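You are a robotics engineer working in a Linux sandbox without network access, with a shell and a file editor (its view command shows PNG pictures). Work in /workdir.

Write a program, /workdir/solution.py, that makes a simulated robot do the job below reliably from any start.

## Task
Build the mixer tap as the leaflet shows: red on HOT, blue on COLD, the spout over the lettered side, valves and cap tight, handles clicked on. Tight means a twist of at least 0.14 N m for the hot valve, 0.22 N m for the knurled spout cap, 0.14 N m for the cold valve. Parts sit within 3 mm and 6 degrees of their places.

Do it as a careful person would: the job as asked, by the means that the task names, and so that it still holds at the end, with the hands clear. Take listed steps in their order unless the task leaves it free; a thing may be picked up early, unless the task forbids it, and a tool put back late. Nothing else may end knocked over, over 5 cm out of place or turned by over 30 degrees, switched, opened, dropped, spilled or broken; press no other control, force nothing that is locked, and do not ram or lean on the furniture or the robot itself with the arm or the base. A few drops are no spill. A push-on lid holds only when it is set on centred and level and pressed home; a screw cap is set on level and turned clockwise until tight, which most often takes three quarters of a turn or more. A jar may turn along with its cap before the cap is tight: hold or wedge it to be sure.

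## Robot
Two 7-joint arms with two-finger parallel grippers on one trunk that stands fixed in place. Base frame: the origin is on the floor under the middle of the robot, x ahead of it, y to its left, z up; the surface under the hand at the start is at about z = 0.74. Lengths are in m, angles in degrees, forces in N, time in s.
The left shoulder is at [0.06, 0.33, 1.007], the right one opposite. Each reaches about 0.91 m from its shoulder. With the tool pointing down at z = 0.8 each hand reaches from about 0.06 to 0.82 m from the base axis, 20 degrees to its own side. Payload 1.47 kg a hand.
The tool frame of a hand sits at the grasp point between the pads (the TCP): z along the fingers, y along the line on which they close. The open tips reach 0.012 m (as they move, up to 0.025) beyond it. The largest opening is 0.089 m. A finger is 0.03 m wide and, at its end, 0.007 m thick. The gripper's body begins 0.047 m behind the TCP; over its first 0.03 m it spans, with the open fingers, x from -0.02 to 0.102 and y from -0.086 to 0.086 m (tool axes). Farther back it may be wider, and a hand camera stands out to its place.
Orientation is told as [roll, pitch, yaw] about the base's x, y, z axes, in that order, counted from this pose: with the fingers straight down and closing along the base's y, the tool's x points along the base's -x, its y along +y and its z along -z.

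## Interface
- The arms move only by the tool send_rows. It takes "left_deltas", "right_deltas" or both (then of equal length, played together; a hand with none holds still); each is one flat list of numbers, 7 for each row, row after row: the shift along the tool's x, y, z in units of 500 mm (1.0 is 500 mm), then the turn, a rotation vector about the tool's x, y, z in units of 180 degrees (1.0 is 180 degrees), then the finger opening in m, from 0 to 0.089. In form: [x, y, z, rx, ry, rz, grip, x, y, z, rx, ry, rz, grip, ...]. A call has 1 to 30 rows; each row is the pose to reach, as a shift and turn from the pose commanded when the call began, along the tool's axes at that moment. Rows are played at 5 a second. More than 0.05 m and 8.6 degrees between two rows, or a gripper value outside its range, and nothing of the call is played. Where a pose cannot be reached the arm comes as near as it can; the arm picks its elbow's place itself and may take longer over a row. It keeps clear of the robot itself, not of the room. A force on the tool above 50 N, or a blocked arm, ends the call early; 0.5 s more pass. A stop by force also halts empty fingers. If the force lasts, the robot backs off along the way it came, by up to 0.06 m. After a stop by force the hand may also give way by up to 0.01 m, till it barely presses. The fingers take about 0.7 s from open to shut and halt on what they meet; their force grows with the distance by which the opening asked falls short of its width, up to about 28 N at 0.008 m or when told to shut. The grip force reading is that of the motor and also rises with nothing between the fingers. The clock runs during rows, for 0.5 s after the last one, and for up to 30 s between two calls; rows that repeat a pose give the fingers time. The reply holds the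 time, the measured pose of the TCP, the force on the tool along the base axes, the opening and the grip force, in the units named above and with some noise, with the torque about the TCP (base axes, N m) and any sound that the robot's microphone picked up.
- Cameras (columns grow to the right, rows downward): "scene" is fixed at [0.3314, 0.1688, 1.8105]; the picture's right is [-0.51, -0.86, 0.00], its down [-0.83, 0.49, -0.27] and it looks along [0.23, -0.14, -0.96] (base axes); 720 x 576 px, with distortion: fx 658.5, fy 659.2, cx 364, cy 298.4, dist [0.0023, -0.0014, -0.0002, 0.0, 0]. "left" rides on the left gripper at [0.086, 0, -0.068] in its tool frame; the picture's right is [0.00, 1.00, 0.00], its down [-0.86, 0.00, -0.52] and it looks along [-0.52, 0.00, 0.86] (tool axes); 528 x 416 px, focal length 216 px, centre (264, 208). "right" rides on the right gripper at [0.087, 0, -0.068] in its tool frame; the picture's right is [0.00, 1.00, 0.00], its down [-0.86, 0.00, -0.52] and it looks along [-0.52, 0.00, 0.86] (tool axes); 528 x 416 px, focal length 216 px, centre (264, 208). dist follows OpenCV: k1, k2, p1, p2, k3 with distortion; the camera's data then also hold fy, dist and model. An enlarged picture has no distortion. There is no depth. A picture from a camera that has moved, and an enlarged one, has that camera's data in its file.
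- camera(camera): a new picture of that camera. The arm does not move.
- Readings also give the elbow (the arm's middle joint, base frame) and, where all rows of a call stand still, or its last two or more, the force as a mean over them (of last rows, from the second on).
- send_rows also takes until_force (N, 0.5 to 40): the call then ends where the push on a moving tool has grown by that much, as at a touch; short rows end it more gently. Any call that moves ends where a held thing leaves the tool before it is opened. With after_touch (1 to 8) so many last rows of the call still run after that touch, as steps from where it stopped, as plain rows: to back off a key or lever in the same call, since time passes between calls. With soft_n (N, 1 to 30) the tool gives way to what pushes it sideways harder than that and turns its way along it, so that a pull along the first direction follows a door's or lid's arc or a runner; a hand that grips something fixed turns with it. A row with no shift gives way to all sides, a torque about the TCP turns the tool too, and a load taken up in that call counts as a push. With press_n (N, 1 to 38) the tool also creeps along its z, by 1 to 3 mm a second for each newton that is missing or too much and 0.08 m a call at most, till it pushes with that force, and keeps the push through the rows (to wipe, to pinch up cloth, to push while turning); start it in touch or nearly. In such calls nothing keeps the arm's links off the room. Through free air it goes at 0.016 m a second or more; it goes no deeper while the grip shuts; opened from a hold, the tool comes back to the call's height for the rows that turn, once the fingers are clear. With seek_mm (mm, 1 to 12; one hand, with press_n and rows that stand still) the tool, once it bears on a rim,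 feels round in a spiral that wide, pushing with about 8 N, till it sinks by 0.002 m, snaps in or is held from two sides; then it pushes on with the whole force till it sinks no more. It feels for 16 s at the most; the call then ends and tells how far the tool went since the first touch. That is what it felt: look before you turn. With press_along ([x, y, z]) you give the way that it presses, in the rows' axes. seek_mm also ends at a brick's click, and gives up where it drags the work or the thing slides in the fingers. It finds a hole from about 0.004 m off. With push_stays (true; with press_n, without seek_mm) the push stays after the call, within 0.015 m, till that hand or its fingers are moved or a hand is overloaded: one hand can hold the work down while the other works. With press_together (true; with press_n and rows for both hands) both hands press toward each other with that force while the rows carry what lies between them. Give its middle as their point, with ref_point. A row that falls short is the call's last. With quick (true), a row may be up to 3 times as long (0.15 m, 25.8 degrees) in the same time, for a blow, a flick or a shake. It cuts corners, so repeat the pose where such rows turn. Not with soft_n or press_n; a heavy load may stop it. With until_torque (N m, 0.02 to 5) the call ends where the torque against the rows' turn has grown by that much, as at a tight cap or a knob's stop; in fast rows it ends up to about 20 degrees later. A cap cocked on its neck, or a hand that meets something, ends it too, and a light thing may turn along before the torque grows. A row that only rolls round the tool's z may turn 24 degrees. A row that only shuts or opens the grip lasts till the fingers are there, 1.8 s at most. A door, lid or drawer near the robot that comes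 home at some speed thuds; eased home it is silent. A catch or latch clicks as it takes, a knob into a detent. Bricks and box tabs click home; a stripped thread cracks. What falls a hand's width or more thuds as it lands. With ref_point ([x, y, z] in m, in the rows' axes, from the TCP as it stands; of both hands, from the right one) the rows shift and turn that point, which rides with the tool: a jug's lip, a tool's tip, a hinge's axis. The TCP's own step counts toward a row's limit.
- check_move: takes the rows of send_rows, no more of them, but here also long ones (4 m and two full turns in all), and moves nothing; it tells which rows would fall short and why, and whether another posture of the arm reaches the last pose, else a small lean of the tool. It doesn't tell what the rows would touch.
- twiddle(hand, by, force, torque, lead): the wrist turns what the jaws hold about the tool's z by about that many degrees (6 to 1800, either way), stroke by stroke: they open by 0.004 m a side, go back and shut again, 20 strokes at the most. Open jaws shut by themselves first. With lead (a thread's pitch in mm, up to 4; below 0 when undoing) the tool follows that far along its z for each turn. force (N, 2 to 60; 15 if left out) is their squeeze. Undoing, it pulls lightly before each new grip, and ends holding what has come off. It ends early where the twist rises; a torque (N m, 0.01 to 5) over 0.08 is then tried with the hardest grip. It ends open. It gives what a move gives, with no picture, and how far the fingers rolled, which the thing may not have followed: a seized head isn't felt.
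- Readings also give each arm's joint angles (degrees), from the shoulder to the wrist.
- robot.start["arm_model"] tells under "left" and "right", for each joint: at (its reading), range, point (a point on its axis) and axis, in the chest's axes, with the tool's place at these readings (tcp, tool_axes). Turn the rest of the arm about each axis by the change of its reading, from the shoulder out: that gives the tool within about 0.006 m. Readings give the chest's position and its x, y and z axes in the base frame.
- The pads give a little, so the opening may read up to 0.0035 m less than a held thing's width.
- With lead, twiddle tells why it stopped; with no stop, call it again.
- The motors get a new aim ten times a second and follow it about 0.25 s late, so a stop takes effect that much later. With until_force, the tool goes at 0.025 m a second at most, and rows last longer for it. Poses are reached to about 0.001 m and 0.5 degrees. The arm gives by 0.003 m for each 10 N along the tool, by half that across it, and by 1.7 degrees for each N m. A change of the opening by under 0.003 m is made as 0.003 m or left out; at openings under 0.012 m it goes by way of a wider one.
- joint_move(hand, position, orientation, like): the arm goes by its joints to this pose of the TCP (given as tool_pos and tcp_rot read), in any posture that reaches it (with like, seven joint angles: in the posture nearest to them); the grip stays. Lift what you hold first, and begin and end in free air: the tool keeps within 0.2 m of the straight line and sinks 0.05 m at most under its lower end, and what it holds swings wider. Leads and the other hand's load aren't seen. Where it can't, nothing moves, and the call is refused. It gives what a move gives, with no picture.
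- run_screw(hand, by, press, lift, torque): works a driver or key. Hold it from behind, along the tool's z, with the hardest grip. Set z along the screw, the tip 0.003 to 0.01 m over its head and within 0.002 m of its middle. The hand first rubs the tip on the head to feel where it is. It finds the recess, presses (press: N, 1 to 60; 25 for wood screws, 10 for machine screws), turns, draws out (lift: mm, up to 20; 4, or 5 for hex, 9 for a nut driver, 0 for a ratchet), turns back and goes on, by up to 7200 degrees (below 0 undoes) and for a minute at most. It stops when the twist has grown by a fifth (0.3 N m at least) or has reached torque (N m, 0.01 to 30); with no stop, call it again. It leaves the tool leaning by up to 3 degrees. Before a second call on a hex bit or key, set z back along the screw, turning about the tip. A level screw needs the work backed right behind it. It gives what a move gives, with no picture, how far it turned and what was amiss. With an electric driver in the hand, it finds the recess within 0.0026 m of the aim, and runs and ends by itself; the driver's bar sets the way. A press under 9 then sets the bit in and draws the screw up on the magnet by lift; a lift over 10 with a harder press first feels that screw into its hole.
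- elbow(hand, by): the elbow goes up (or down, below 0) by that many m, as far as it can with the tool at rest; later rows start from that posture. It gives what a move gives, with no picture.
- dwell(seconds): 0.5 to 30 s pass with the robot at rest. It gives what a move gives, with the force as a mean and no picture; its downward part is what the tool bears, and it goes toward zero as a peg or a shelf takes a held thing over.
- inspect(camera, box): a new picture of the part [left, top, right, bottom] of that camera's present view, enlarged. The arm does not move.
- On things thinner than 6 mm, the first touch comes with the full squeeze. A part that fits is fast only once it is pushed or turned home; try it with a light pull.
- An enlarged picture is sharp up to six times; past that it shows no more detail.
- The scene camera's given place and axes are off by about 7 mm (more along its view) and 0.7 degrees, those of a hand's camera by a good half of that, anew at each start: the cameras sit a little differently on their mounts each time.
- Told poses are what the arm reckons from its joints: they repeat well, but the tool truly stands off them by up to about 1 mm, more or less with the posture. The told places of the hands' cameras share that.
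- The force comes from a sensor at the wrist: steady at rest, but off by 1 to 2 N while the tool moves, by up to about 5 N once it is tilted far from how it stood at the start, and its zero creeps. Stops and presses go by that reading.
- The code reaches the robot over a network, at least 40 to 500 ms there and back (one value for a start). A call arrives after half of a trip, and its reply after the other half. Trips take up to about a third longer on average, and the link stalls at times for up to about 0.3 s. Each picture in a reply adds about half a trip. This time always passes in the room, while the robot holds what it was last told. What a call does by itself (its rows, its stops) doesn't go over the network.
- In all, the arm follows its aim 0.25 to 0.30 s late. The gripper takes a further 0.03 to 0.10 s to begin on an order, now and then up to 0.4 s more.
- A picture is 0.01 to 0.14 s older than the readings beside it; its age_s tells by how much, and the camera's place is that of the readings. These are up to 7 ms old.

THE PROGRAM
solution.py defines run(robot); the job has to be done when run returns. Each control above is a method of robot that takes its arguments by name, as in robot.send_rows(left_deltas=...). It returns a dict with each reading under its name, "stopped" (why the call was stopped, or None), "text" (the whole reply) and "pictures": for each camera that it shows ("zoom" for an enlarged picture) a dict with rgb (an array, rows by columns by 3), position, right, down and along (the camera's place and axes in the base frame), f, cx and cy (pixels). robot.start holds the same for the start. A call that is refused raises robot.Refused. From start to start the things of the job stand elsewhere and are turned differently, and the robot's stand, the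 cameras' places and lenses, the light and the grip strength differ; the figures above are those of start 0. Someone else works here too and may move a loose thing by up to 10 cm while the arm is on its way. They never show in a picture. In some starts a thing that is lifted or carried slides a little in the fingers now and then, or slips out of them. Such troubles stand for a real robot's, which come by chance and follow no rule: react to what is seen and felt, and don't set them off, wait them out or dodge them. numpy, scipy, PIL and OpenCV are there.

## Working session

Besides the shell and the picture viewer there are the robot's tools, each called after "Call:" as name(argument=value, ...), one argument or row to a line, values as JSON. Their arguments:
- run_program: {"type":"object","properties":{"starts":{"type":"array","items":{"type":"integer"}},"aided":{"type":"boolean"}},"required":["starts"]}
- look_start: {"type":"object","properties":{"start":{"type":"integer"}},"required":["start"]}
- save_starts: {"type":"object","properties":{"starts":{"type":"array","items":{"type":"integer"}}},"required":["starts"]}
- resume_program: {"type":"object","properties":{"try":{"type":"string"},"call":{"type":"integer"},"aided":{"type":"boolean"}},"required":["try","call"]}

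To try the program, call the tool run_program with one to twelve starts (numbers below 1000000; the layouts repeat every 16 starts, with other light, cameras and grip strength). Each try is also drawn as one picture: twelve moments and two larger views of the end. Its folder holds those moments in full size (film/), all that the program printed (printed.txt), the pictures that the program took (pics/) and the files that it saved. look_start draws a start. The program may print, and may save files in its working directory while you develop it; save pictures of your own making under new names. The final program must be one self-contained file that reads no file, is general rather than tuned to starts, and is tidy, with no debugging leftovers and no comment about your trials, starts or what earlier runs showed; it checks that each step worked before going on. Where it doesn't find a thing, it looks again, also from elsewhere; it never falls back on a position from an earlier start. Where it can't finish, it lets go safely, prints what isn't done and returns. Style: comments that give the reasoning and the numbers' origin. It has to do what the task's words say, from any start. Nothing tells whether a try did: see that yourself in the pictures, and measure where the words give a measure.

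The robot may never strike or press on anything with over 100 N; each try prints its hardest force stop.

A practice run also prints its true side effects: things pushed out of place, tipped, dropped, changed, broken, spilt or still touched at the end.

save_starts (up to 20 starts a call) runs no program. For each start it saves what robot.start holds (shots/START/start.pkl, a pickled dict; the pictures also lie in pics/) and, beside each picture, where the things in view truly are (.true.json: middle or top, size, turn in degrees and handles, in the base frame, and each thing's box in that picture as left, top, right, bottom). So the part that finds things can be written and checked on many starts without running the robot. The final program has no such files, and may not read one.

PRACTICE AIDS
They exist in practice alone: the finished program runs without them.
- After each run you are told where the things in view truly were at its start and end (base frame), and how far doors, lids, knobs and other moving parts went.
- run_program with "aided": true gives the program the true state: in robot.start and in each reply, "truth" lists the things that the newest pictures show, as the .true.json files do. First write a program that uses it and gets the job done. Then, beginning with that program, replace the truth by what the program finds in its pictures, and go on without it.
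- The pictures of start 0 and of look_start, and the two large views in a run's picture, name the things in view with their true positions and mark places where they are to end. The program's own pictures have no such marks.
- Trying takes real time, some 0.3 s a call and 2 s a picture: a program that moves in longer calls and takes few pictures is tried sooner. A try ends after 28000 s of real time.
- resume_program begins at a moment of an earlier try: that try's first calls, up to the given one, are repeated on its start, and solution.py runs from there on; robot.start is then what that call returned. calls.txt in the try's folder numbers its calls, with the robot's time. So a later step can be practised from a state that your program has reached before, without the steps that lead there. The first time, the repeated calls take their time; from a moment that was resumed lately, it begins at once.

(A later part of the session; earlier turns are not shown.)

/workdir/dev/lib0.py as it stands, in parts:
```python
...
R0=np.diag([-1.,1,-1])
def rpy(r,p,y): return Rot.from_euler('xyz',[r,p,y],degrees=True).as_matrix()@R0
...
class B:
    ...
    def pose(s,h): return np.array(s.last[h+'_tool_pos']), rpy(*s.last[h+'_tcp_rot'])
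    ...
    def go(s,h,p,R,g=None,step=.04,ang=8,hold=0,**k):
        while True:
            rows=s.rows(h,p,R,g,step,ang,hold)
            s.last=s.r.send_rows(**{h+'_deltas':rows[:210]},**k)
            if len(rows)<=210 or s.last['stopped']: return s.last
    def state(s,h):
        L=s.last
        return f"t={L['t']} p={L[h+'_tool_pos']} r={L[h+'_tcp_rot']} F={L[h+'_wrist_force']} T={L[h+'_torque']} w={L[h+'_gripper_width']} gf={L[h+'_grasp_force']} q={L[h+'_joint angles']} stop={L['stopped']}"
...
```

Call:
run_program(
  starts=[0],
)

```text
start 0: the program ran to its end; ended at 32 s after 25 calls; force stops 0; side effects: none; picture: runs/003_start0/film.png
truly, at the start (base frame, m): marble tap deck middle [0.596, 0.082, 0.794], turned -5.0 degrees; chrome base ring middle [0.534, 0.325, 0.75], turned -96.0 degrees; chrome shroud middle [0.551, 0.494, 0.762], turned -96.0 degrees; chrome base ring middle [0.534, -0.129, 0.75], turned -82.0 degrees; chrome shroud middle [0.557, -0.298, 0.762], turned -82.0 degrees; white glide ring middle [0.638, 0.405, 0.748], turned -96.0 degrees; swan neck spout middle [0.673, -0.257, 0.779], turned 8.0 degrees; hot valve middle [0.498, 0.479, 0.757], turned -96.0 degrees; hot cross handle middle [0.629, 0.316, 0.758], turned -96.0 degrees; cold valve middle [0.511, -0.2, 0.757], turned 156.0 degrees; cold cross handle middle [0.629, -0.117, 0.758], turned -82.0 degrees; knurled spout cap middle [0.646, 0.49, 0.755], turned -96.0 degrees; second tap tray middle [0.621, -0.209, 0.753], turned -82.0 degrees
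truly, at the end (base frame, m): marble tap deck middle [0.596, 0.082, 0.794], turned -5.0 degrees; chrome base ring middle [0.534, 0.325, 0.75], turned -96.0 degrees; chrome shroud middle [0.551, 0.494, 0.762], turned -96.0 degrees; chrome base ring middle [0.534, -0.129, 0.75], turned -82.0 degrees; chrome shroud middle [0.557, -0.298, 0.762], turned -82.0 degrees; white glide ring middle [0.638, 0.405, 0.748], turned -96.0 degrees; swan neck spout middle [0.673, -0.257, 0.779], turned 8.0 degrees; hot valve middle [0.498, 0.479, 0.757], turned -96.0 degrees; hot cross handle middle [0.629, 0.316, 0.758], turned -96.0 degrees; cold valve middle [0.511, -0.2, 0.757], turned 156.0 degrees; cold cross handle middle [0.629, -0.117, 0.758], turned -82.0 degrees; knurled spout cap middle [0.646, 0.49, 0.755], turned -96.0 degrees; first tap tray middle [0.618, 0.407, 0.747], turned -96.0 degrees; second tap tray middle [0.621, -0.209, 0.753], turned -82.0 degrees
.0, -65.9] F=[0.0, -0.1, 0.0] T=[0.01, 0.01, 0.01] w=0.0888 gf=0.1 q=[146.9, -100.6, -43.1, 107.2, -87.0, 137.7, -175.1] stop=None
0 t=20.2 p=[0.4998, 0.2002, 0.9998] r=[0.1, 0.2, -0.1] F=[0.2, 0.3, 0.1] T=[-0.04, 0.03, 0.0] w=0.0888 gf=0.1 q=[143.0, -96.7, -47.4, 107.1, -83.0, 132.7, -109.8] stop=None
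45 t=22.2 p=[0.4999, 0.2001, 1.0004] r=[0.0, 0.0, 45.0] F=[-0.2, 0.3, 0.0] T=[-0.03, -0.03, 0.0] w=0.0888 gf=0.0 q=[141.6, -95.2, -48.8, 107.3, -81.7, 130.7, -65.0] stop=None
90 t=24.2 p=[0.5004, 0.2003, 1.0001] r=[0.0, -0.1, 89.9] F=[-0.1, -0.2, 0.2] T=[0.03, -0.01, 0.0] w=0.0888 gf=0.0 q=[140.0, -93.3, -50.6, 107.4, -80.2, 128.5, -20.5] stop=None
135 t=26.2 p=[0.5004, 0.2001, 0.9995] r=[0.1, 0.1, 135.0] F=[-0.1, 0.1, 0.0] T=[-0.02, -0.01, 0.0] w=0.0888 gf=0.1 q=[137.9, -91.0, -52.8, 107.6, -78.1, 125.5, 24.0] stop=None
180 t=28.2 p=[0.4994, 0.1995, 1.0006] r=[0.0, 0.2, 179.9] F=[-0.2, -0.1, 0.0] T=[0.02, -0.03, -0.01] w=0.0888 gf=0.2 q=[136.5, -88.8, -54.2, 107.8, -76.5, 123.3, 68.6] stop=None
t: 28.2
left_tool_pos: [0.4994, 0.1995, 1.0006]
left_tcp_rot: [0.0, 0.2, 179.9]
left_wrist_force: [-0.2, -0.1, 0.0]
left_torque: [0.02, -0.03, -0.01]
left_gripper_width: 0.0888
left_grasp_force: 0.2
left_joint angles: [136.5, -88.8, -54.2, 107.8, -76.5, 123.3, 68.6]
left_elbow: [0.3012, 0.5, 1.0441]
right_tool_pos: [0.4078, -0.2192, 1.0674]
right_tcp_rot: [0.0, 0.0, 0.0]
right_wrist_force: [0.1, 0.2, 0.0]
right_torque: [-0.03, 0.01, 0.0]
right_gripper_width: 0.0888
right_grasp_force: 0.0
right_joint angles: [78.1, -35.1, -44.7, 121.1, -23.9, 85.8, -139.0]
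right_elbow: [0.068, -0.4719, 1.2679]
left joints allow a turn about the tool's z of: [240.0, -110.0]
chest position: [-0.0002, 0.0001, 1.0071]
chest axes: [[1.0, 0.0, 0.0], [0.0, 1.0, 0.0], [0.0, 0.0, 1.0]]
t: 32.3
left_tool_pos: [0.5003, 0.2998, 0.9998]
left_tcp_rot: [0.0, 0.0, 0.0]
left_wrist_force: [-0.1, 0.1, 0.0]
left_torque: [-0.01, -0.02, 0.0]
left_gripper_width: 0.0888
left_grasp_force: 0.0
left_joint angles: [77.2, 71.7, -116.2, 112.7, 62.1, 105.4, 136.4]
left_elbow: [0.166, 0.076, 1.1209]
right_tool_pos: [0.4076, -0.2193, 1.0675]
right_tcp_rot: [0.0, 0.0, 0.0]
right_wrist_force: [0.0, -0.1, -0.1]
right_torque: [0.01, 0.0, 0.0]
right_gripper_width: 0.0888
right_grasp_force: 0.0
right_joint angles: [78.1, -35.1, -44.6, 121.1, -23.9, 85.8, -139.0]
right_elbow: [0.0681, -0.473, 1.2678]
chest position: [-0.0002, 0.0001, 1.0071]
chest axes: [[1.0, 0.0, 0.0], [0.0, 1.0, 0.0], [0.0, 0.0, 1.0]]
26.992777585983276
```

```bash
cd /workdir; grep -v -E "^(right_|chest|left_(torque|grasp|elbow))" runs/003_start0/printed.txt | cut -c1-900 | head -70; cat runs/003_start0/calls.txt | cut -c1-200 | head -8; ls runs/003_start0/pics | wc -l
```

```text
1.2646245956420898 ['stopped', 'text', 't', 'left_tool_pos', 'left_tcp_rot', 'left_wrist_force', 'left_torque', 'left_gripper_width', 'left_grasp_force', 'left_joint angles', 'left_elbow', 'right_tool_pos', 'right_tcp_rot', 'right_wrist_force', 'right_torque', 'right_gripper_width', 'right_grasp_force', 'right_joint angles', 'right_elbow', "left joints allow a turn about the tool's z of", 'chest position', 'chest axes', 'pictures'] []
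t: 1.7
left_tool_pos: [0.5004, 0.1996, 0.9999]
left_tcp_rot: [-0.1, 0.1, 0.0]
left_wrist_force: [-0.2, -0.3, 0.4]
left_gripper_width: 0.0888
left_joint angles: [33.3, -3.2, -16.5, 114.9, -0.8, 68.2, -162.8]
left joints allow a turn about the tool's z of: [10.0, -330.0]
t=2.7 p=[0.5, 0.1998, 0.9997] r=[0.0, 0.0, 0.1] F=[-0.1, 0.0, 0.3] T=[0.01, -0.02, -0.01] w=0.0888 gf=0.2 q=[33.4, -3.3, -16.5, 115.0, -1.0, 68.1, -162.7] stop=None
t=4.3 p=[0.5, 0.1998, 0.9997] r=[0.0, 0.0, 0.1] F=[-0.1, 0.0, 0.2] T=[0.0, -0.01, -0.01] w=0.0888 gf=0.0 q=[33.4, -3.3, -16.5, 115.0, -1.0, 68.1, -162.7] stop=None
t: 6.0
left_tool_pos: [0.5, 0.1997, 0.9997]
left_tcp_rot: [0.0, 0.0, 0.1]
left_wrist_force: [-0.1, 0.0, 0.3]
left_mean force: [-0.08, 0.01, 0.21]
left_gripper_width: 0.0888
left_joint angles: [33.4, -3.3, -16.5, 115.0, -1.0, 68.1, -162.7]
['stopped', 'text', 'taken', 'pictures'] taken {'position': array([0.4139, 0.2004, 1.0674]), 'right': array([-7.0e-04,  1.0e+00, -2.3e-03]), 'down': array([0.856 , 0.0018, 0.5171]), 'along': array([ 0.5171, -0.0015, -0.856 ]), 'f': 216.1, 'cx': 264.0, 'cy': 208.0, 'age_s': 0.126}
['stopped', 'text', '6.00 times; it has an f, cx and cy of its own', 'pictures'] 6.00 times; it has an f, cx and cy of its own {'position': array([0.4139, 0.2004, 1.0674]), 'right': array([-7.0e-04,  1.0e+00, -2.2e-03]), 'down': array([0.8559, 0.0018, 0.5171]), 'along': array([ 0.5171, -0.0015, -0.856 ]), 'f': 1296.9, 'cx': 384.0, 'cy': 349.0, 'age_s': 0.115, 'rgb': (416, 528, 3)}
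['stopped', 'text', '16.00 times; it has an f, cx and cy of its own', 'pictures'] 16.00 times; it has an f, cx and cy of its own {'position': array([0.4139, 0.2003, 1.0674]), 'right': array([-7.0e-04,  1.0e+00, -2.3e-03]), 'down': array([0.856 , 0.0018, 0.5171]), 'along': array([ 0.5171, -0.0015, -0.856 ]), 'f': 3458.4, 'cx': 1128.0, 'cy': 1056.0, 'age_s': 0.127, 'rgb': (416, 528, 3)}
['stopped', 'text', '1.00 times; it has an f, cx and cy of its own', 'pictures'] 1.00 times; it has an f, cx and cy of its own {'position': array([0.4139, 0.2003, 1.0674]), 'right': array([-7.0e-04,  1.0e+00, -2.3e-03]), 'down': array([0.856 , 0.0018, 0.5171]), 'along': array([ 0.5171, -0.0015, -0.856 ]), 'f': 216.1, 'cx': 264.0, 'cy': 208.0, 'age_s': 0.115, 'rgb': (416, 528, 3)}
['stopped', 'text', '2.08 times; it has an f, cx and cy of its own', 'pictures'] 2.08 times; it has an f, cx and cy of its own {'position': array([0.4139, 0.2004, 1.0674]), 'right': array([-7.0e-04,  1.0e+00, -2.3e-03]), 'down': array([0.856 , 0.0018, 0.5171]), 'along': array([ 0.5171, -0.0015, -0.856 ]), 'f': 449.6, 'cx': 396.6, 'cy': 224.6, 'age_s': 0.127, 'rgb': (416, 528, 3)}
[0.78, 0.3, 0.8] [0. 0. 0.] 9 {'stopped': None, 'text': 'every row is in reach', 'every row is in reach': '', 'pictures': {}}
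[0.8, 0.3, 0.8] [0. 0. 0.] 10 {'stopped': None, 'text': 'left hand would fall short: row 10 (row 10: joint 7 at its end (1 is at the shoulder); short by 0.022 m and 0.0 degrees; no clear posture reaches the last pose from here; it does with the tool turned by [21.0, -21.0, 0.0] degrees about the base axes)', 'left hand would fall short': 'row 10 (row 10: joint 7 at its end (1 is at the shoulder); short by 0.022 m and 0.0 degrees; no clear posture reaches the last pose from here; it does with the tool turned by [21.0, -21.0, 0.0] degrees about the base axes)', 'pictures': {}}
[0.5, 0.2, 1] [  0.   0. 170.] 22 {'stopped': None, 'text': 'every row is in reach', 'every row is in reach': '', 'pictures': {}}
[0.5, 0.2, 1] [   0.    0. -170.] 22 {'stopped': None, 'text': 'left hand would fall short: row 9, 10, 11, 12, 13, 14, 15, 16, 17, 18, 19, 20, 21, 22 (row 9: joint 7 at its end (1 is at the shoulder); short by 0.001 m and 4.0 degrees; another posture of the arm reaches the last pose)', 'left hand would fall short': 'row 9, 10, 11, 12, 13, 14, 15, 16, 17, 18, 19, 20, 21, 22 (row 9: joint 7 at its end (1 is at the shoulder); short by 0.001 m and 4.0 degrees; another posture of the arm reaches the last pose)', 'pictures': {}}
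[0.5, 0.2, 0.9] [ 0. 60.  0.] 8 {'stopped': None, 'text': 'every row is in reach', 'every row is in reach': '', 'pictures': {}}
-45 t=13.1 p=[0.4999, 0.2002, 1.0003] r=[0.1, -0.1, -45.5] F=[-0.2, 0.2, 0.1] T=[-0.04, -0.03, -0.01] w=0.0888 gf=0.1 q=[123.4, -66.4, -67.6, 109.7, -59.9, 101.1, -164.7] stop=None
-90 t=14.7 p=[0.5001, 0.2002, 0.9999] r=[-0.1, -0.1, -65.9] F=[0.0, 0.1, 0.1] T=[-0.01, 0.01, 0.0] w=0.0888 gf=0.0 q=[146.9, -100.7, -43.1, 107.1, -87.0, 137.7, -175.2] stop=None
-135 t=15.7 p=[0.4998, 0.2002, 1.0001] r=[0.1, 0.0, -65.9] F=[-0.1, -0.1, 0.0] T=[0.02, 0.0, 0.0] w=0.0888 gf=0.2 q=[146.9, -100.6, -43.1, 107.2, -87.0, 137.7, -175.1] stop=None
-180 t=16.6 p=[0.4998, 0.2002, 1.0001] r=[0.1, 0.0, -65.9] F=[-0.1, -0.2, 0.0] T=[0.03, -0.01, 0.0] w=0.0888 gf=0.0 q=[146.9, -100.6, -43.1, 107.2, -87.0, 137.7, -175.1] stop=None
-90 t=17.6 p=[0.4998, 0.2002, 1.0001] r=[0.1, 0.0, -65.9] F=[0.0, -0.1, 0.0] T=[0.01, 0.01, 0.01] w=0.0888 gf=0.1 q=[146.9, -100.6, -43.1, 107.2, -87.0, 137.7, -175.1] stop=None
0 t=20.2 p=[0.4998, 0.2002, 0.9998] r=[0.1, 0.2, -0.1] F=[0.2, 0.3, 0.1] T=[-0.04, 0.03, 0.0] w=0.0888 gf=0.1 q=[143.0, -96.7, -47.4, 107.1, -83.0, 132.7, -109.8] stop=None
45 t=22.2 p=[0.4999, 0.2001, 1.0004] r=[0.0, 0.0, 45.0] F=[-0.2, 0.3, 0.0] T=[-0.03, -0.03, 0.0] w=0.0888 gf=0.0 q=[141.6, -95.2, -48.8, 107.3, -81.7, 130.7, -65.0] stop=None
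90 t=24.2 p=[0.5004, 0.2003, 1.0001] r=[0.0, -0.1, 89.9] F=[-0.1, -0.2, 0.2] T=[0.03, -0.01, 0.0] w=0.0888 gf=0.0 q=[140.0, -93.3, -50.6, 107.4, -80.2, 128.5, -20.5] stop=None
135 t=26.2 p=[0.5004, 0.2001, 0.9995] r=[0.1, 0.1, 135.0] F=[-0.1, 0.1, 0.0] T=[-0.02, -0.01, 0.0] w=0.0888 gf=0.1 q=[137.9, -91.0, -52.8, 107.6, -78.1, 125.5, 24.0] stop=None
180 t=28.2 p=[0.4994, 0.1995, 1.0006] r=[0.0, 0.2, 179.9] F=[-0.2, -0.1, 0.0] T=[0.02, -0.03, -0.01] w=0.0888 gf=0.2 q=[136.5, -88.8, -54.2, 107.8, -76.5, 123.3, 68.6] stop=None
t: 28.2
left_tool_pos: [0.4994, 0.1995, 1.0006]
left_tcp_rot: [0.0, 0.2, 179.9]
left_wrist_force: [-0.2, -0.1, 0.0]
left_gripper_width: 0.0888
left_joint angles: [136.5, -88.8, -54.2, 107.8, -76.5, 123.3, 68.6]
left joints allow a turn about the tool's z of: [240.0, -110.0]
t: 32.3
left_tool_pos: [0.5003, 0.2998, 0.9998]
left_tcp_rot: [0.0, 0.0, 0.0]
left_wrist_force: [-0.1, 0.1, 0.0]
left_gripper_width: 0.0888
left_joint angles: [77.2, 71.7, -116.2, 112.7, 62.1, 105.4, 136.4]
26.992777585983276
1 1.7 s send_rows
2 2.7 s send_rows
3 4.3 s send_rows
4 6.0 s dwell
5 6.3 s camera
6 6.7 s inspect
7 7.1 s inspect
8 7.5 s inspect
16
```

```bash
cd /workdir && cat >> dev/lib0.py <<'E'
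SH={'left':np.array([.06,.33]),'right':np.array([.06,-.33])}
SG={'left':1,'right':-1}
def az(h,p): d=np.array(p[:2])-SH[h]; return np.degrees(np.arctan2(d[1],d[0]))
def Rz(a): return Rot.from_euler('z',a,degrees=True).as_matrix()
def Ry(a): return Rot.from_euler('y',a,degrees=True).as_matrix()
def Rx(a): return Rot.from_euler('x',a,degrees=True).as_matrix()
def goy(b,h,p,yaw,pitch=0,g=None,**k):
    """yaw unwrapped so that joint 7 stays off its ends"""
    def un(y,p): return az(h,p)+SG[h]*((SG[h]*(y-az(h,p)))%360)
    p0,R=b.pose(h); y0=np.degrees(np.arctan2(-R[0,1],R[1,1])); y0=un(y0,p0); y1=un(yaw,p)
    n=int(abs(y1-y0)//150)+1
    for i in range(1,n+1):
        r=b.go(h,p0+(np.array(p)-p0)*i/n,Rz(y0+(y1-y0)*i/n)@Ry(pitch*i/n)@R0,g,hold=1,**k)
    return r
def mount(start,h):
    c=start['pictures'][h]; R=rpy(*start[h+'_tcp_rot']); p=np.array(start[h+'_tool_pos'])
    return R.T@(c['position']-p), R.T@np.array([c['right'],c['down'],c['along']]).T
def campose(b,h):
    t,M=mount(b.r.start,h); p,R=b.pose(h); return p+R@t,R@M
def zoomat(b,h,P,half):
    C,M=campose(b,h); v=M.T@(np.array(P)-C); f=b.r.start['pictures'][h]['f']
    u=264+f*v[0]/v[2]; w=208+f*v[1]/v[2]; m=max(f*half/v[2],34.7)
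    box=[u-m*528/416,w-m,u+m*528/416,w+m]
    return b.r.inspect(camera=h,box=[float(np.clip(x,0,l)) for x,l in zip(box,(528,416,528,416))])['pictures']['zoom']
def lookat(b,h,P,yaw,dist,elev):
    """camera axis through P, from that distance, elev degrees off vertical"""
    t,M=mount(b.r.start,h); a0=np.degrees(np.arctan2(-M[0,2],M[2,2]))
    pitch=-(elev-a0); R=Rz(yaw)@Ry(pitch)@R0
    C=np.array(P)-dist*(R@M[:,2]); 
    return goy(b,h,C-R@t,yaw,pitch)
E
cat > dev/e2.py <<'E'
def run(robot):
    b=B(robot); T={}
    for t in robot.start['truth']: T.setdefault(t['name'],[]).append(t)
    D=[]
    def shot(h,tag,targets,wide=True):
        robot.dwell(seconds=.5)
        if wide: D.append((tag,'wide',h,b.pose(h),robot.camera(camera=h)['pictures'][h]))
        for n,P,half in targets: D.append((tag,n,h,b.pose(h),zoomat(b,h,P,half)))
        print(tag,b.state(h))
    dk=T['marble tap deck'][0]; c=np.array(dk['centre']); Rd=Rz(dk['yaw'])
    def deck(x,y,z): v=Rd@[x,y,0]; return np.array([c[0]+v[0],c[1]+v[1],z])
    tg=[('hot',deck(-.085,.018,.78),.03),('post',deck(0,.018,.81),.05),('cold',deck(.085,.018,.78),.03),('deck',deck(0,0,.78),.14)]
    for yaw,dist,el in [(0,.25,31),(60,.25,31),(90,.22,60),(150,.3,20),(230,.25,31),(270,.22,55),(300,.25,5)]:
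        lookat(b,'left',deck(0,0,.8),yaw,dist,el); shot('left',f'deck{yaw}',tg)
    def part(n,i=0,half=.035): return (n.replace(' ','_'),np.array(T[n][i]['centre']),half)
    L=[part('chrome base ring'),part('chrome shroud'),part('white glide ring'),part('hot valve'),part('hot cross handle'),part('knurled spout cap'),('collar',np.array([.543,.414,.75]),.025)]
    goy(b,'left',[.5,.3,1.0],270)
    for yaw,dist,el in [(270,.22,60),(200,.22,31),(100,.22,55),(45,.2,5)]:
        lookat(b,'left',[.58,.41,.76],yaw,dist,el); shot('left',f'L{yaw}',L)
    goy(b,'left',[.45,.45,1.0],90)
    Rr=[part('chrome base ring',1),part('chrome shroud',1),part('swan neck spout',0,.09),part('cold valve'),part('cold cross handle')]
    for yaw,dist,el in [(-10,.26,65),(-90,.24,50),(-170,.24,31),(-270,.24,50),(-310,.22,5)]:
        lookat(b,'right',[.6,-.22,.77],yaw,dist,el); shot('right',f'R{yaw}',Rr)
    # the grippers, seen by the other hand
    goy(b,'right',[.45,-.2,1.1],-270,-59)
    for yaw,g in [(90,.089),(180,.089),(180,.04),(180,.0)]:
        goy(b,'left',[.45,.1,1.1],yaw,0,g); b.go('left',*b.pose('left'),hold=5)
        print(b.state('left'))
        shot('right',f'grip{yaw}_{g}',[('g',np.array([.45,.1,1.16]),.11)])
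        D.append(('lp','','left',b.pose('left'),None))
    pickle.dump(D,open('D.pkl','wb'))
E
cat dev/lib0.py dev/e2.py > solution.py
```

```text
(no output)
```

Call:
run_program(
  starts=[0],
  aided=true,
)

```text
start 0: the program ran to its end; ended at 135 s after 152 calls; force stops 0; side effects: none; picture: runs/004_start0/film.png
truly, at the start (base frame, m): marble tap deck middle [0.596, 0.082, 0.794], turned -5.0 degrees; chrome base ring middle [0.534, 0.325, 0.75], turned -96.0 degrees; chrome shroud middle [0.551, 0.494, 0.762], turned -96.0 degrees; chrome base ring middle [0.534, -0.129, 0.75], turned -82.0 degrees; chrome shroud middle [0.557, -0.298, 0.762], turned -82.0 degrees; white glide ring middle [0.638, 0.405, 0.748], turned -96.0 degrees; swan neck spout middle [0.673, -0.257, 0.779], turned 8.0 degrees; hot valve middle [0.498, 0.479, 0.757], turned -96.0 degrees; hot cross handle middle [0.629, 0.316, 0.758], turned -96.0 degrees; cold valve middle [0.511, -0.2, 0.757], turned 156.0 degrees; cold cross handle middle [0.629, -0.117, 0.758], turned -82.0 degrees; knurled spout cap middle [0.646, 0.49, 0.755], turned -96.0 degrees; second tap tray middle [0.621, -0.209, 0.753], turned -82.0 degrees
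truly, at the end (base frame, m): marble tap deck middle [0.596, 0.082, 0.794], turned -5.0 degrees; chrome base ring middle [0.534, 0.325, 0.75], turned -96.0 degrees; chrome shroud middle [0.551, 0.494, 0.762], turned -96.0 degrees; chrome base ring middle [0.534, -0.129, 0.75], turned -82.0 degrees; chrome shroud middle [0.557, -0.298, 0.762], turned -82.0 degrees; white glide ring middle [0.638, 0.405, 0.748], turned -96.0 degrees; swan neck spout middle [0.673, -0.257, 0.779], turned 8.0 degrees; hot valve middle [0.498, 0.479, 0.757], turned -96.0 degrees; hot cross handle middle [0.629, 0.316, 0.758], turned -96.0 degrees; cold valve middle [0.511, -0.2, 0.757], turned 156.0 degrees; cold cross handle middle [0.629, -0.117, 0.758], turned -82.0 degrees; knurled spout cap middle [0.646, 0.49, 0.755], turned -96.0 degrees; second tap tray middle [0.621, -0.209, 0.753], turned -82.0 degrees
6.4] stop=None
L45 t=67.6 p=[0.6016, 0.4311, 0.8605] r=[-0.2, 26.1, 44.7] F=[-0.4, -0.2, -0.5] T=[0.0, -0.02, -0.01] w=0.0888 gf=0.0 q=[122.8, -72.6, -98.4, 72.2, -48.4, 101.1, -120.1] stop=None
R-10 t=76.7 p=[0.4754, -0.1986, 0.8721] r=[-0.1, -33.7, -10.2] F=[0.4, -0.9, 0.5] T=[0.14, 0.08, 0.06] w=0.0888 gf=0.1 q=[62.2, -10.8, -44.3, 150.0, -75.1, 22.8, -85.8] stop=None
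R-90 t=83.5 p=[0.5997, -0.1385, 0.8887] r=[0.3, -18.7, -89.9] F=[-0.4, 0.0, -0.3] T=[0.0, -0.06, 0.01] w=0.0888 gf=0.1 q=[53.8, 34.7, -36.1, 89.8, 2.3, 67.8, -69.4] stop=None
R-170 t=90.2 p=[0.6368, -0.2143, 0.9081] r=[0.0, 0.0, -170.1] F=[-0.4, -0.1, -0.3] T=[0.01, -0.05, 0.0] w=0.0888 gf=0.1 q=[48.6, 34.4, -47.9, 91.5, 27.3, 66.5, -15.4] stop=None
R-270 t=97.3 p=[0.6005, -0.3001, 0.8886] r=[-0.1, -18.9, 90.1] F=[-0.2, 0.2, 0.0] T=[-0.02, -0.03, -0.01] w=0.0888 gf=0.1 q=[46.2, 33.4, -60.6, 104.1, 50.6, 71.7, 56.4] stop=None
R-310 t=103.4 p=[0.6185, -0.1974, 0.89] r=[0.0, 26.3, 50.2] F=[-1.1, 0.2, -0.7] T=[-0.05, -0.12, 0.06] w=0.0888 gf=0.1 q=[51.0, 62.5, -65.6, 61.9, 33.2, 99.6, 126.2] stop=None
t=115.3 p=[0.4512, 0.1008, 1.1012] r=[-0.2, 0.0, 90.3] F=[-0.2, -0.3, 0.0] T=[0.04, -0.03, -0.01] w=0.0888 gf=0.1 q=[107.6, -15.0, -67.4, 99.7, -14.0, 86.1, -47.8] stop=None
grip90_0.089 t=115.3 p=[0.4497, -0.1996, 1.1005] r=[-0.4, -59.1, 90.0] F=[0.0, 0.4, 0.6] T=[-0.12, 0.0, 0.0] w=0.0888 gf=0.1 q=[116.2, 21.0, -136.4, 124.2, 66.8, 101.8, 60.2] stop=None
t=122.8 p=[0.45, 0.0992, 1.0998] r=[0.0, 0.1, 179.7] F=[-0.1, -0.1, -0.3] T=[0.02, -0.01, 0.0] w=0.0888 gf=0.0 q=[90.3, -8.6, -54.8, 100.3, -7.1, 84.7, 36.2] stop=None
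grip180_0.089 t=122.8 p=[0.4496, -0.1997, 1.1005] r=[-0.4, -59.1, 90.0] F=[0.1, 0.5, 0.6] T=[-0.11, 0.01, 0.01] w=0.0888 gf=0.0 q=[116.2, 21.0, -136.4, 124.2, 66.8, 101.8, 60.2] stop=None
t=128.0 p=[0.4497, 0.1009, 1.1] r=[0.0, 0.1, -179.8] F=[0.0, -0.1, -0.2] T=[0.01, 0.0, 0.0] w=0.0399 gf=0.1 q=[90.0, -8.9, -54.5, 100.5, -7.3, 84.7, 36.7] stop=None
grip180_0.04 t=128.0 p=[0.4496, -0.1997, 1.1005] r=[-0.4, -59.1, 90.0] F=[0.0, 0.4, 0.6] T=[-0.11, 0.01, 0.0] w=0.0888 gf=0.1 q=[116.2, 21.0, -136.4, 124.2, 66.8, 101.8, 60.2] stop=None
t=133.1 p=[0.4501, 0.0996, 1.0998] r=[0.0, 0.1, -179.8] F=[0.2, 0.2, -0.1] T=[-0.03, 0.03, 0.0] w=0.0 gf=22.3 q=[90.1, -8.6, -54.6, 100.3, -7.1, 84.7, 36.6] stop=None
grip180_0.0 t=133.1 p=[0.4496, -0.1997, 1.1005] r=[-0.4, -59.1, 90.0] F=[0.1, 0.5, 0.7] T=[-0.13, 0.01, 0.02] w=0.0888 gf=0.1 q=[116.2, 21.0, -136.4, 124.2, 66.8, 101.8, 60.2] stop=None
```

```bash
cd /workdir; ls runs/004_start0; cat > dev/mont.py <<'E'
import numpy as np, cv2
def mont(ims,cols,path,scale=1):
    h=max(i.shape[0] for i in ims); w=max(i.shape[1] for i in ims); rows=-(-len(ims)//cols)
    W=np.zeros((rows*h,cols*w,3),np.uint8)
    for k,i in enumerate(ims): W[k//cols*h:k//cols*h+i.shape[0],k%cols*w:k%cols*w+i.shape[1]]=i
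    if scale!=1: W=cv2.resize(W,None,fx=scale,fy=scale,interpolation=cv2.INTER_AREA)
    cv2.imwrite(path,W[:,:,::-1])
E
python3 - <<'E'
import pickle,sys; sys.path.insert(0,'dev')
from mont import mont
D=pickle.load(open('runs/004_start0/D.pkl','rb'))
mont([d[4]['rgb'] for d in D if d[0] in('deck90','deck270','deck300') and d[1] in('hot','post','deck')],3,'pics/a.png')
mont([d[4]['rgb'] for d in D if d[0] in('L270','L100') and d[1] not in('wide','collar')],4,'pics/b.png',.85)
mont([d[4]['rgb'] for d in D if d[0].startswith('grip') and d[1]=='g'],2,'pics/c.png')
E
```

```text
D.pkl
calls.txt
film
film.png
pics
printed.txt
solution.py
```

View /workdir/pics/a.png

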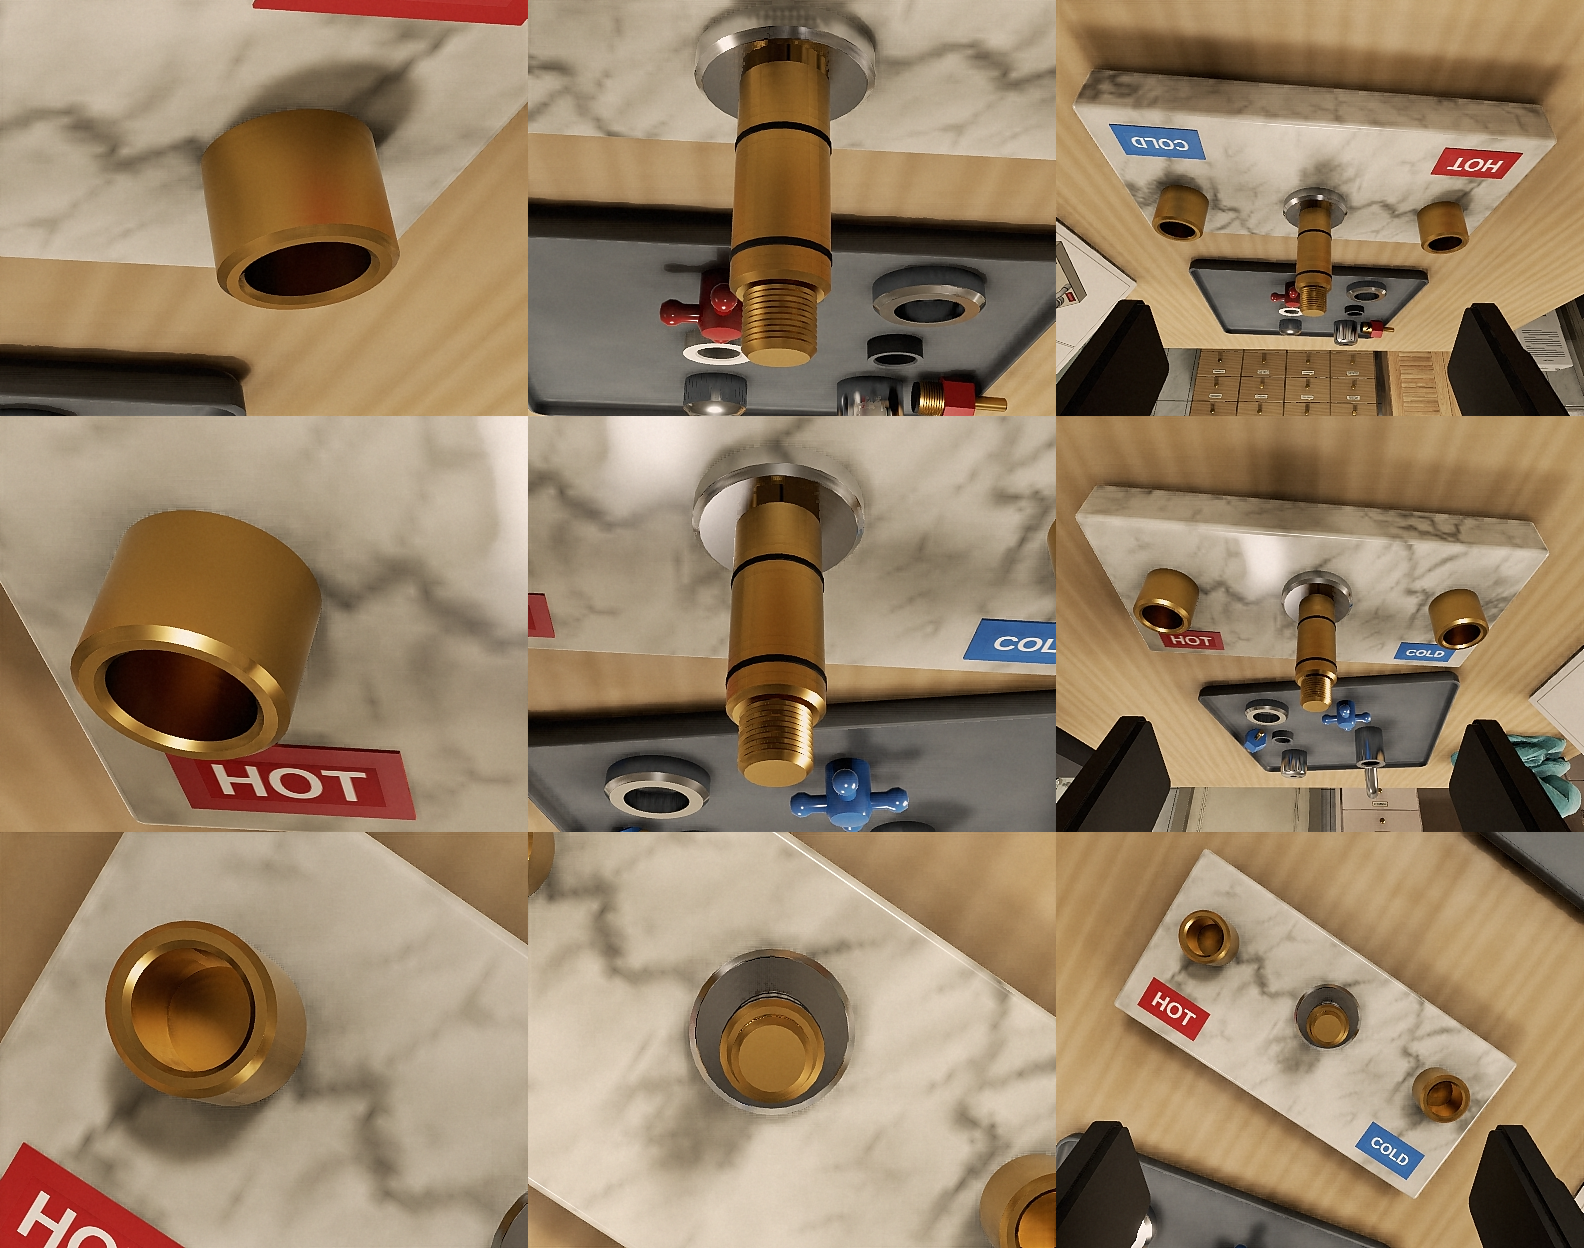

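View /workdir/pics/b.png

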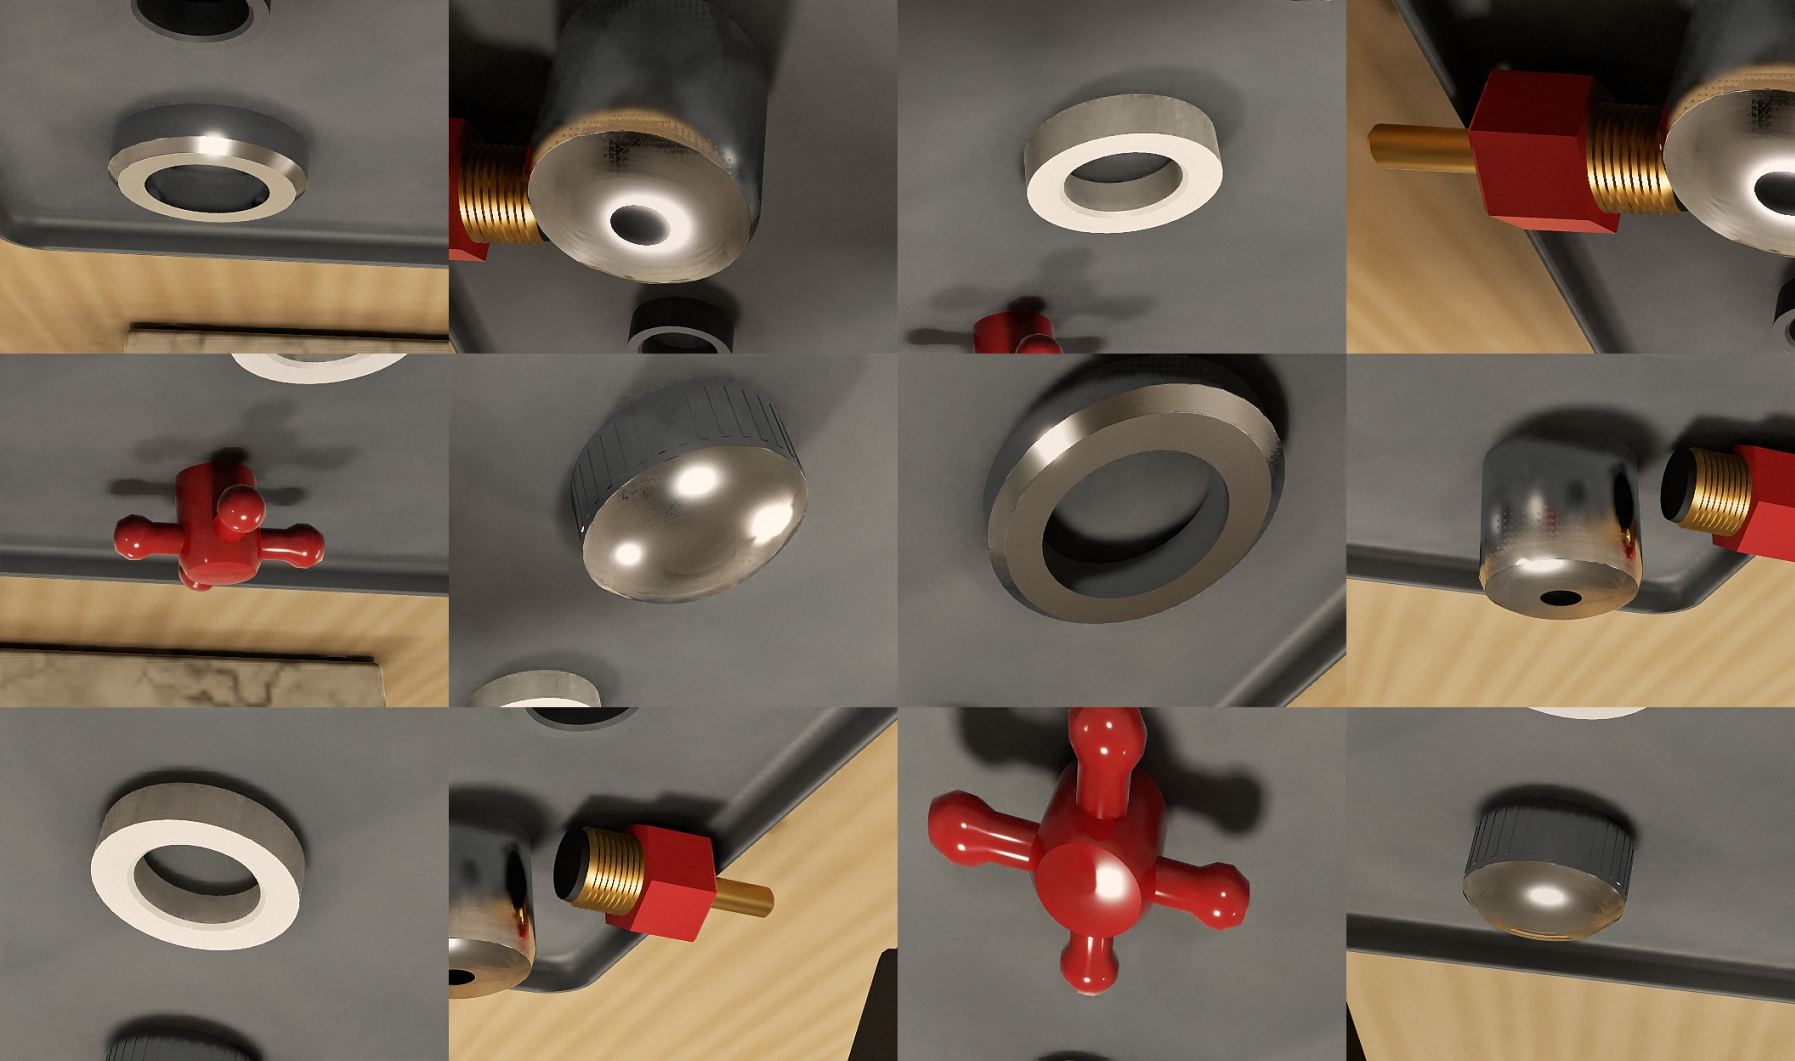

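View /workdir/pics/c.png

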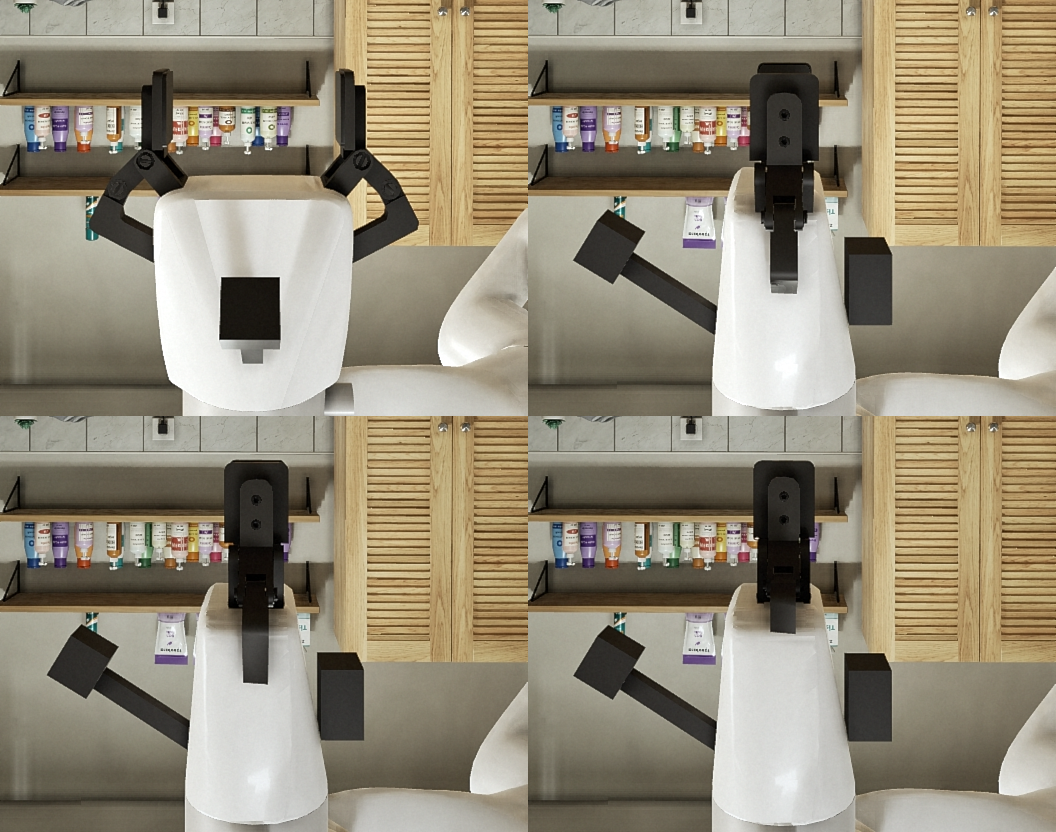

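```bash
cd /workdir; cat > dev/ba.py <<'E'
import pickle,sys,cv2,numpy as np
from scipy.optimize import least_squares
from scipy.spatial.transform import Rotation as Rot
D=pickle.load(open('runs/004_start0/D.pkl','rb'))
sift=cv2.SIFT_create(contrastThreshold=.01)
def cam(p,x):
    M=np.array([p['right'],p['down'],p['along']]).T
    U,_,V=np.linalg.svd(M); M=U@V
    return p['position']+M@x[:3], M@Rot.from_rotvec(x[3:6]).as_matrix()
def ortho(p,z,c,half=.2,res=.0005):
    C,M=cam(p,np.zeros(6)); g=np.arange(-half,half,res)
    X,Y=np.meshgrid(c[0]+g,c[1]+g); v=(np.stack([X,Y,np.full_like(X,z)],-1)-C)@M
    u=p['cx']-.5+p['f']*v[...,0]/v[...,2]; w=p['cy']-.5+p['f']*v[...,1]/v[...,2]
    u[v[...,2]<.02]=-99
    return cv2.remap(p['rgb'],u.astype('f4'),w.astype('f4'),cv2.INTER_LINEAR),u,w
if __name__=='__main__':
    S=[d[4] for d in D if d[1]=='deck']
    F=[]
    for p in S:
        im,u,w=ortho(p,.77,(.596,.082))
        k,de=sift.detectAndCompute(cv2.cvtColor(im,cv2.COLOR_RGB2GRAY),None)
        xy=np.array([q.pt for q in k],'f4')
        uv=np.stack([cv2.remap(a.astype('f4'),xy[:,:1],xy[:,1:],cv2.INTER_LINEAR)[:,0] for a in (u,w)],1)
        F.append((xy,uv,de))
    Ms=[]
    for i in range(len(S)):
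        for j in range(i):
            m=cv2.BFMatcher().knnMatch(F[i][2],F[j][2],k=2)
            m=[(a.queryIdx,a.trainIdx) for a,b in m if a.distance<.75*b.distance and np.linalg.norm(F[i][0][a.queryIdx]-F[j][0][a.trainIdx])<30]
            if len(m)>5: Ms.append((i,j,F[i][1][[a for a,b in m]],F[j][1][[b for a,b in m]]))
    print([(i,j,len(a)) for i,j,a,b in Ms])
    def res(x):
        out=[]
        for i,j,a,b in Ms:
            P=[]
            for p,uv in((S[i],a),(S[j],b)):
                C,M=cam(p,x); d=np.c_[(uv+.5-[p['cx'],p['cy']])/(p['f']*(1+x[7])),np.ones(len(uv))]@M.T
                P.append(C+d*((x[6]-C[2])/d[:,2])[:,None])
            out.append((P[0]-P[1])[:,:2].ravel()*1000)
        return np.r_[np.concatenate(out),x[7]*3000]
    x=np.r_[np.zeros(6),.77,0]
    for s in(3,1,.3): r=least_squares(res,x,loss='cauchy',f_scale=s,x_scale=.001); x=r.x
    print(x[:3]*1000,np.degrees(x[3:6]),x[6:],np.median(abs(r.fun)))
    np.save('dev/xl.npy',x[:6])
E
python3 dev/ba.py
```

```text
[(1, 0, 118), (2, 0, 119), (2, 1, 136), (3, 0, 143), (3, 1, 152), (3, 2, 158), (4, 0, 105), (4, 1, 109), (4, 2, 120), (4, 3, 169), (5, 0, 56), (5, 1, 61), (5, 2, 71), (5, 3, 78), (5, 4, 91), (6, 0, 173), (6, 1, 154), (6, 2, 152), (6, 3, 195), (6, 4, 147), (6, 5, 96)]
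[ 2.97605735  0.76994516 10.13906829] [-0.32505909 -0.08932097 -0.38406868] [0.7729827  0.02057761] 0.3303286847604475
```

```bash
cd /workdir; cat >> dev/ba.py <<'E'
    n=len(S)
    def res2(x,sp=.0005,sr=.001):
        out=[]; cams=[]
        for k,p in enumerate(S):
            C,M=cam(p,x); e=x[10+6*k:16+6*k]
            cams.append((C+e[:3],Rot.from_rotvec(e[3:]).as_matrix()@M,p['f']*(1+x[7]),np.array([p['cx'],p['cy']])+x[8:10]*1000))
        for i,j,a,b in Ms:
            C,M,f,c=cams[i]; d=np.c_[(a+.5-c)/f,np.ones(len(a))]@M.T
            P=C+d*((x[6]-C[2])/d[:,2])[:,None]
            C,M,f,c=cams[j]; v=(P-C)@M
            out.append((c+f*v[:,:2]/v[:,2:]-.5-b).ravel())
        e=x[10:].reshape(-1,6)
        return np.concatenate(out),np.r_[e[:,:3].ravel()/sp,e[:,3:].ravel()/sr,x[8:10]*1e5]
    x=np.r_[x,0,0,np.zeros(6*n)]
    w=np.ones(len(res2(x)[0]))*.2
    for it in range(6):
        r=least_squares(lambda x:np.r_[res2(x)[0]*w,res2(x)[1]],x,x_scale=.001); x=r.x
        e=res2(x)[0]; w=2/np.sqrt(1+(e/.5)**2)**2
    np.set_printoptions(precision=3,suppress=True)
    print(x[:3]*1000,np.degrees(x[3:6]),x[6:10],np.median(abs(e)))
    print(x[10:].reshape(-1,6)*[1000,1000,1000,57.3,57.3,57.3])
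    np.save('dev/xl.npy',x)
E
python3 dev/ba.py
```

```text
[(1, 0, 118), (2, 0, 119), (2, 1, 136), (3, 0, 143), (3, 1, 152), (3, 2, 158), (4, 0, 105), (4, 1, 109), (4, 2, 120), (4, 3, 169), (5, 0, 56), (5, 1, 61), (5, 2, 71), (5, 3, 78), (5, 4, 91), (6, 0, 173), (6, 1, 154), (6, 2, 152), (6, 3, 195), (6, 4, 147), (6, 5, 96)]
[ 2.97605735  0.76994516 10.13906829] [-0.32505909 -0.08932097 -0.38406868] [0.7729827  0.02057761] 0.3303286847604475
[3.51  1.373 9.806] [-0.222 -0.174 -0.44 ] [ 0.773  0.012  0.    -0.   ] 0.35187440673152537
[[ 0.185  0.184  0.414  0.096  0.018 -0.046]
 [ 0.076  0.045 -0.208  0.143 -0.051  0.026]
 [ 0.113 -0.444  0.005  0.19  -0.064 -0.003]
 [-0.119  0.064  0.137  0.101 -0.039  0.062]
 [-0.315  0.043 -0.221  0.113 -0.061 -0.012]
 [ 0.225 -0.237 -0.084  0.188 -0.058 -0.024]
 [-0.165  0.345 -0.043  0.038 -0.019 -0.004]]
```

```bash
cd /workdir; cat > dev/meas.py <<'E'
import pickle,sys,cv2,numpy as np
sys.path.insert(0,'dev')
from mont import mont
from scipy.spatial.transform import Rotation as Rot
D=pickle.load(open('runs/004_start0/D.pkl','rb')); xl=np.load('dev/xl.npy')
def cam(p,x=xl):
    M=np.array([p['right'],p['down'],p['along']]).T
    U,_,V=np.linalg.svd(M); M=U@V
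    return p['position']+M@x[:3], M@Rot.from_rotvec(x[3:6]).as_matrix(), p['f']*(1+x[7])
def rect(p,O,ex,ey,hx,hy,res,grid=.01,x=xl):
    C,M,f=cam(p,x); gx=np.arange(-hx,hx,res); gy=np.arange(hy,-hy,-res)
    P=O+gx[None,:,None]*ex+gy[:,None,None]*ey; v=(P-C)@M
    u=p['cx']-.5+f*v[...,0]/v[...,2]; w=p['cy']-.5+f*v[...,1]/v[...,2]
    im=cv2.remap(p['rgb'],u.astype('f4'),w.astype('f4'),cv2.INTER_LINEAR)
    o=im.copy()
    for k in range(-30,31):
        a=int(round((k*grid+hx)/res)); b=int(round((hy-k*grid)/res))
        cv2.line(o,(a,0),(a,9999),(0,255,0) if k else (255,0,255),1); cv2.line(o,(0,b),(9999,b),(0,255,0) if k else (255,0,255),1)
    return cv2.addWeighted(im,.7,o,.3,0)
def get(t,n): return [d[4] for d in D if d[0]==t and d[1]==n][0]
def Rz(a): return Rot.from_euler('z',a,degrees=True).as_matrix()
def side(p,O,hx,hy,res,x=xl):
    C=cam(p,x)[0]; d=np.array(O)-C; d[2]=0; d/=np.linalg.norm(d)
    return rect(p,np.array(O),np.cross(d,[0,0,1]),np.array([0,0,1.]),hx,hy,res,x=x)
if __name__=='__main__':
    R=Rz(-5)
    a=rect(get('deck300','deck'),np.array([.596,.082,.772]),R[:,0],R[:,1],.135,.07,.0002)
    O=np.array([.596,.082,.8])+R@[0,.018,0]
    b=np.hstack([side(get('deck90','post'),O,.03,.07,.0002),side(get('deck270','post'),O,.03,.07,.0002),side(get('deck90','hot'),O+R@[-.085,0,0],.03,.07,.0002),side(get('deck270','hot'),O+R@[-.085,0,0],.03,.07,.0002)])
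    mont([a,b],1,'pics/a.png')
E
python3 dev/meas.py
```

```text
(no output)
```

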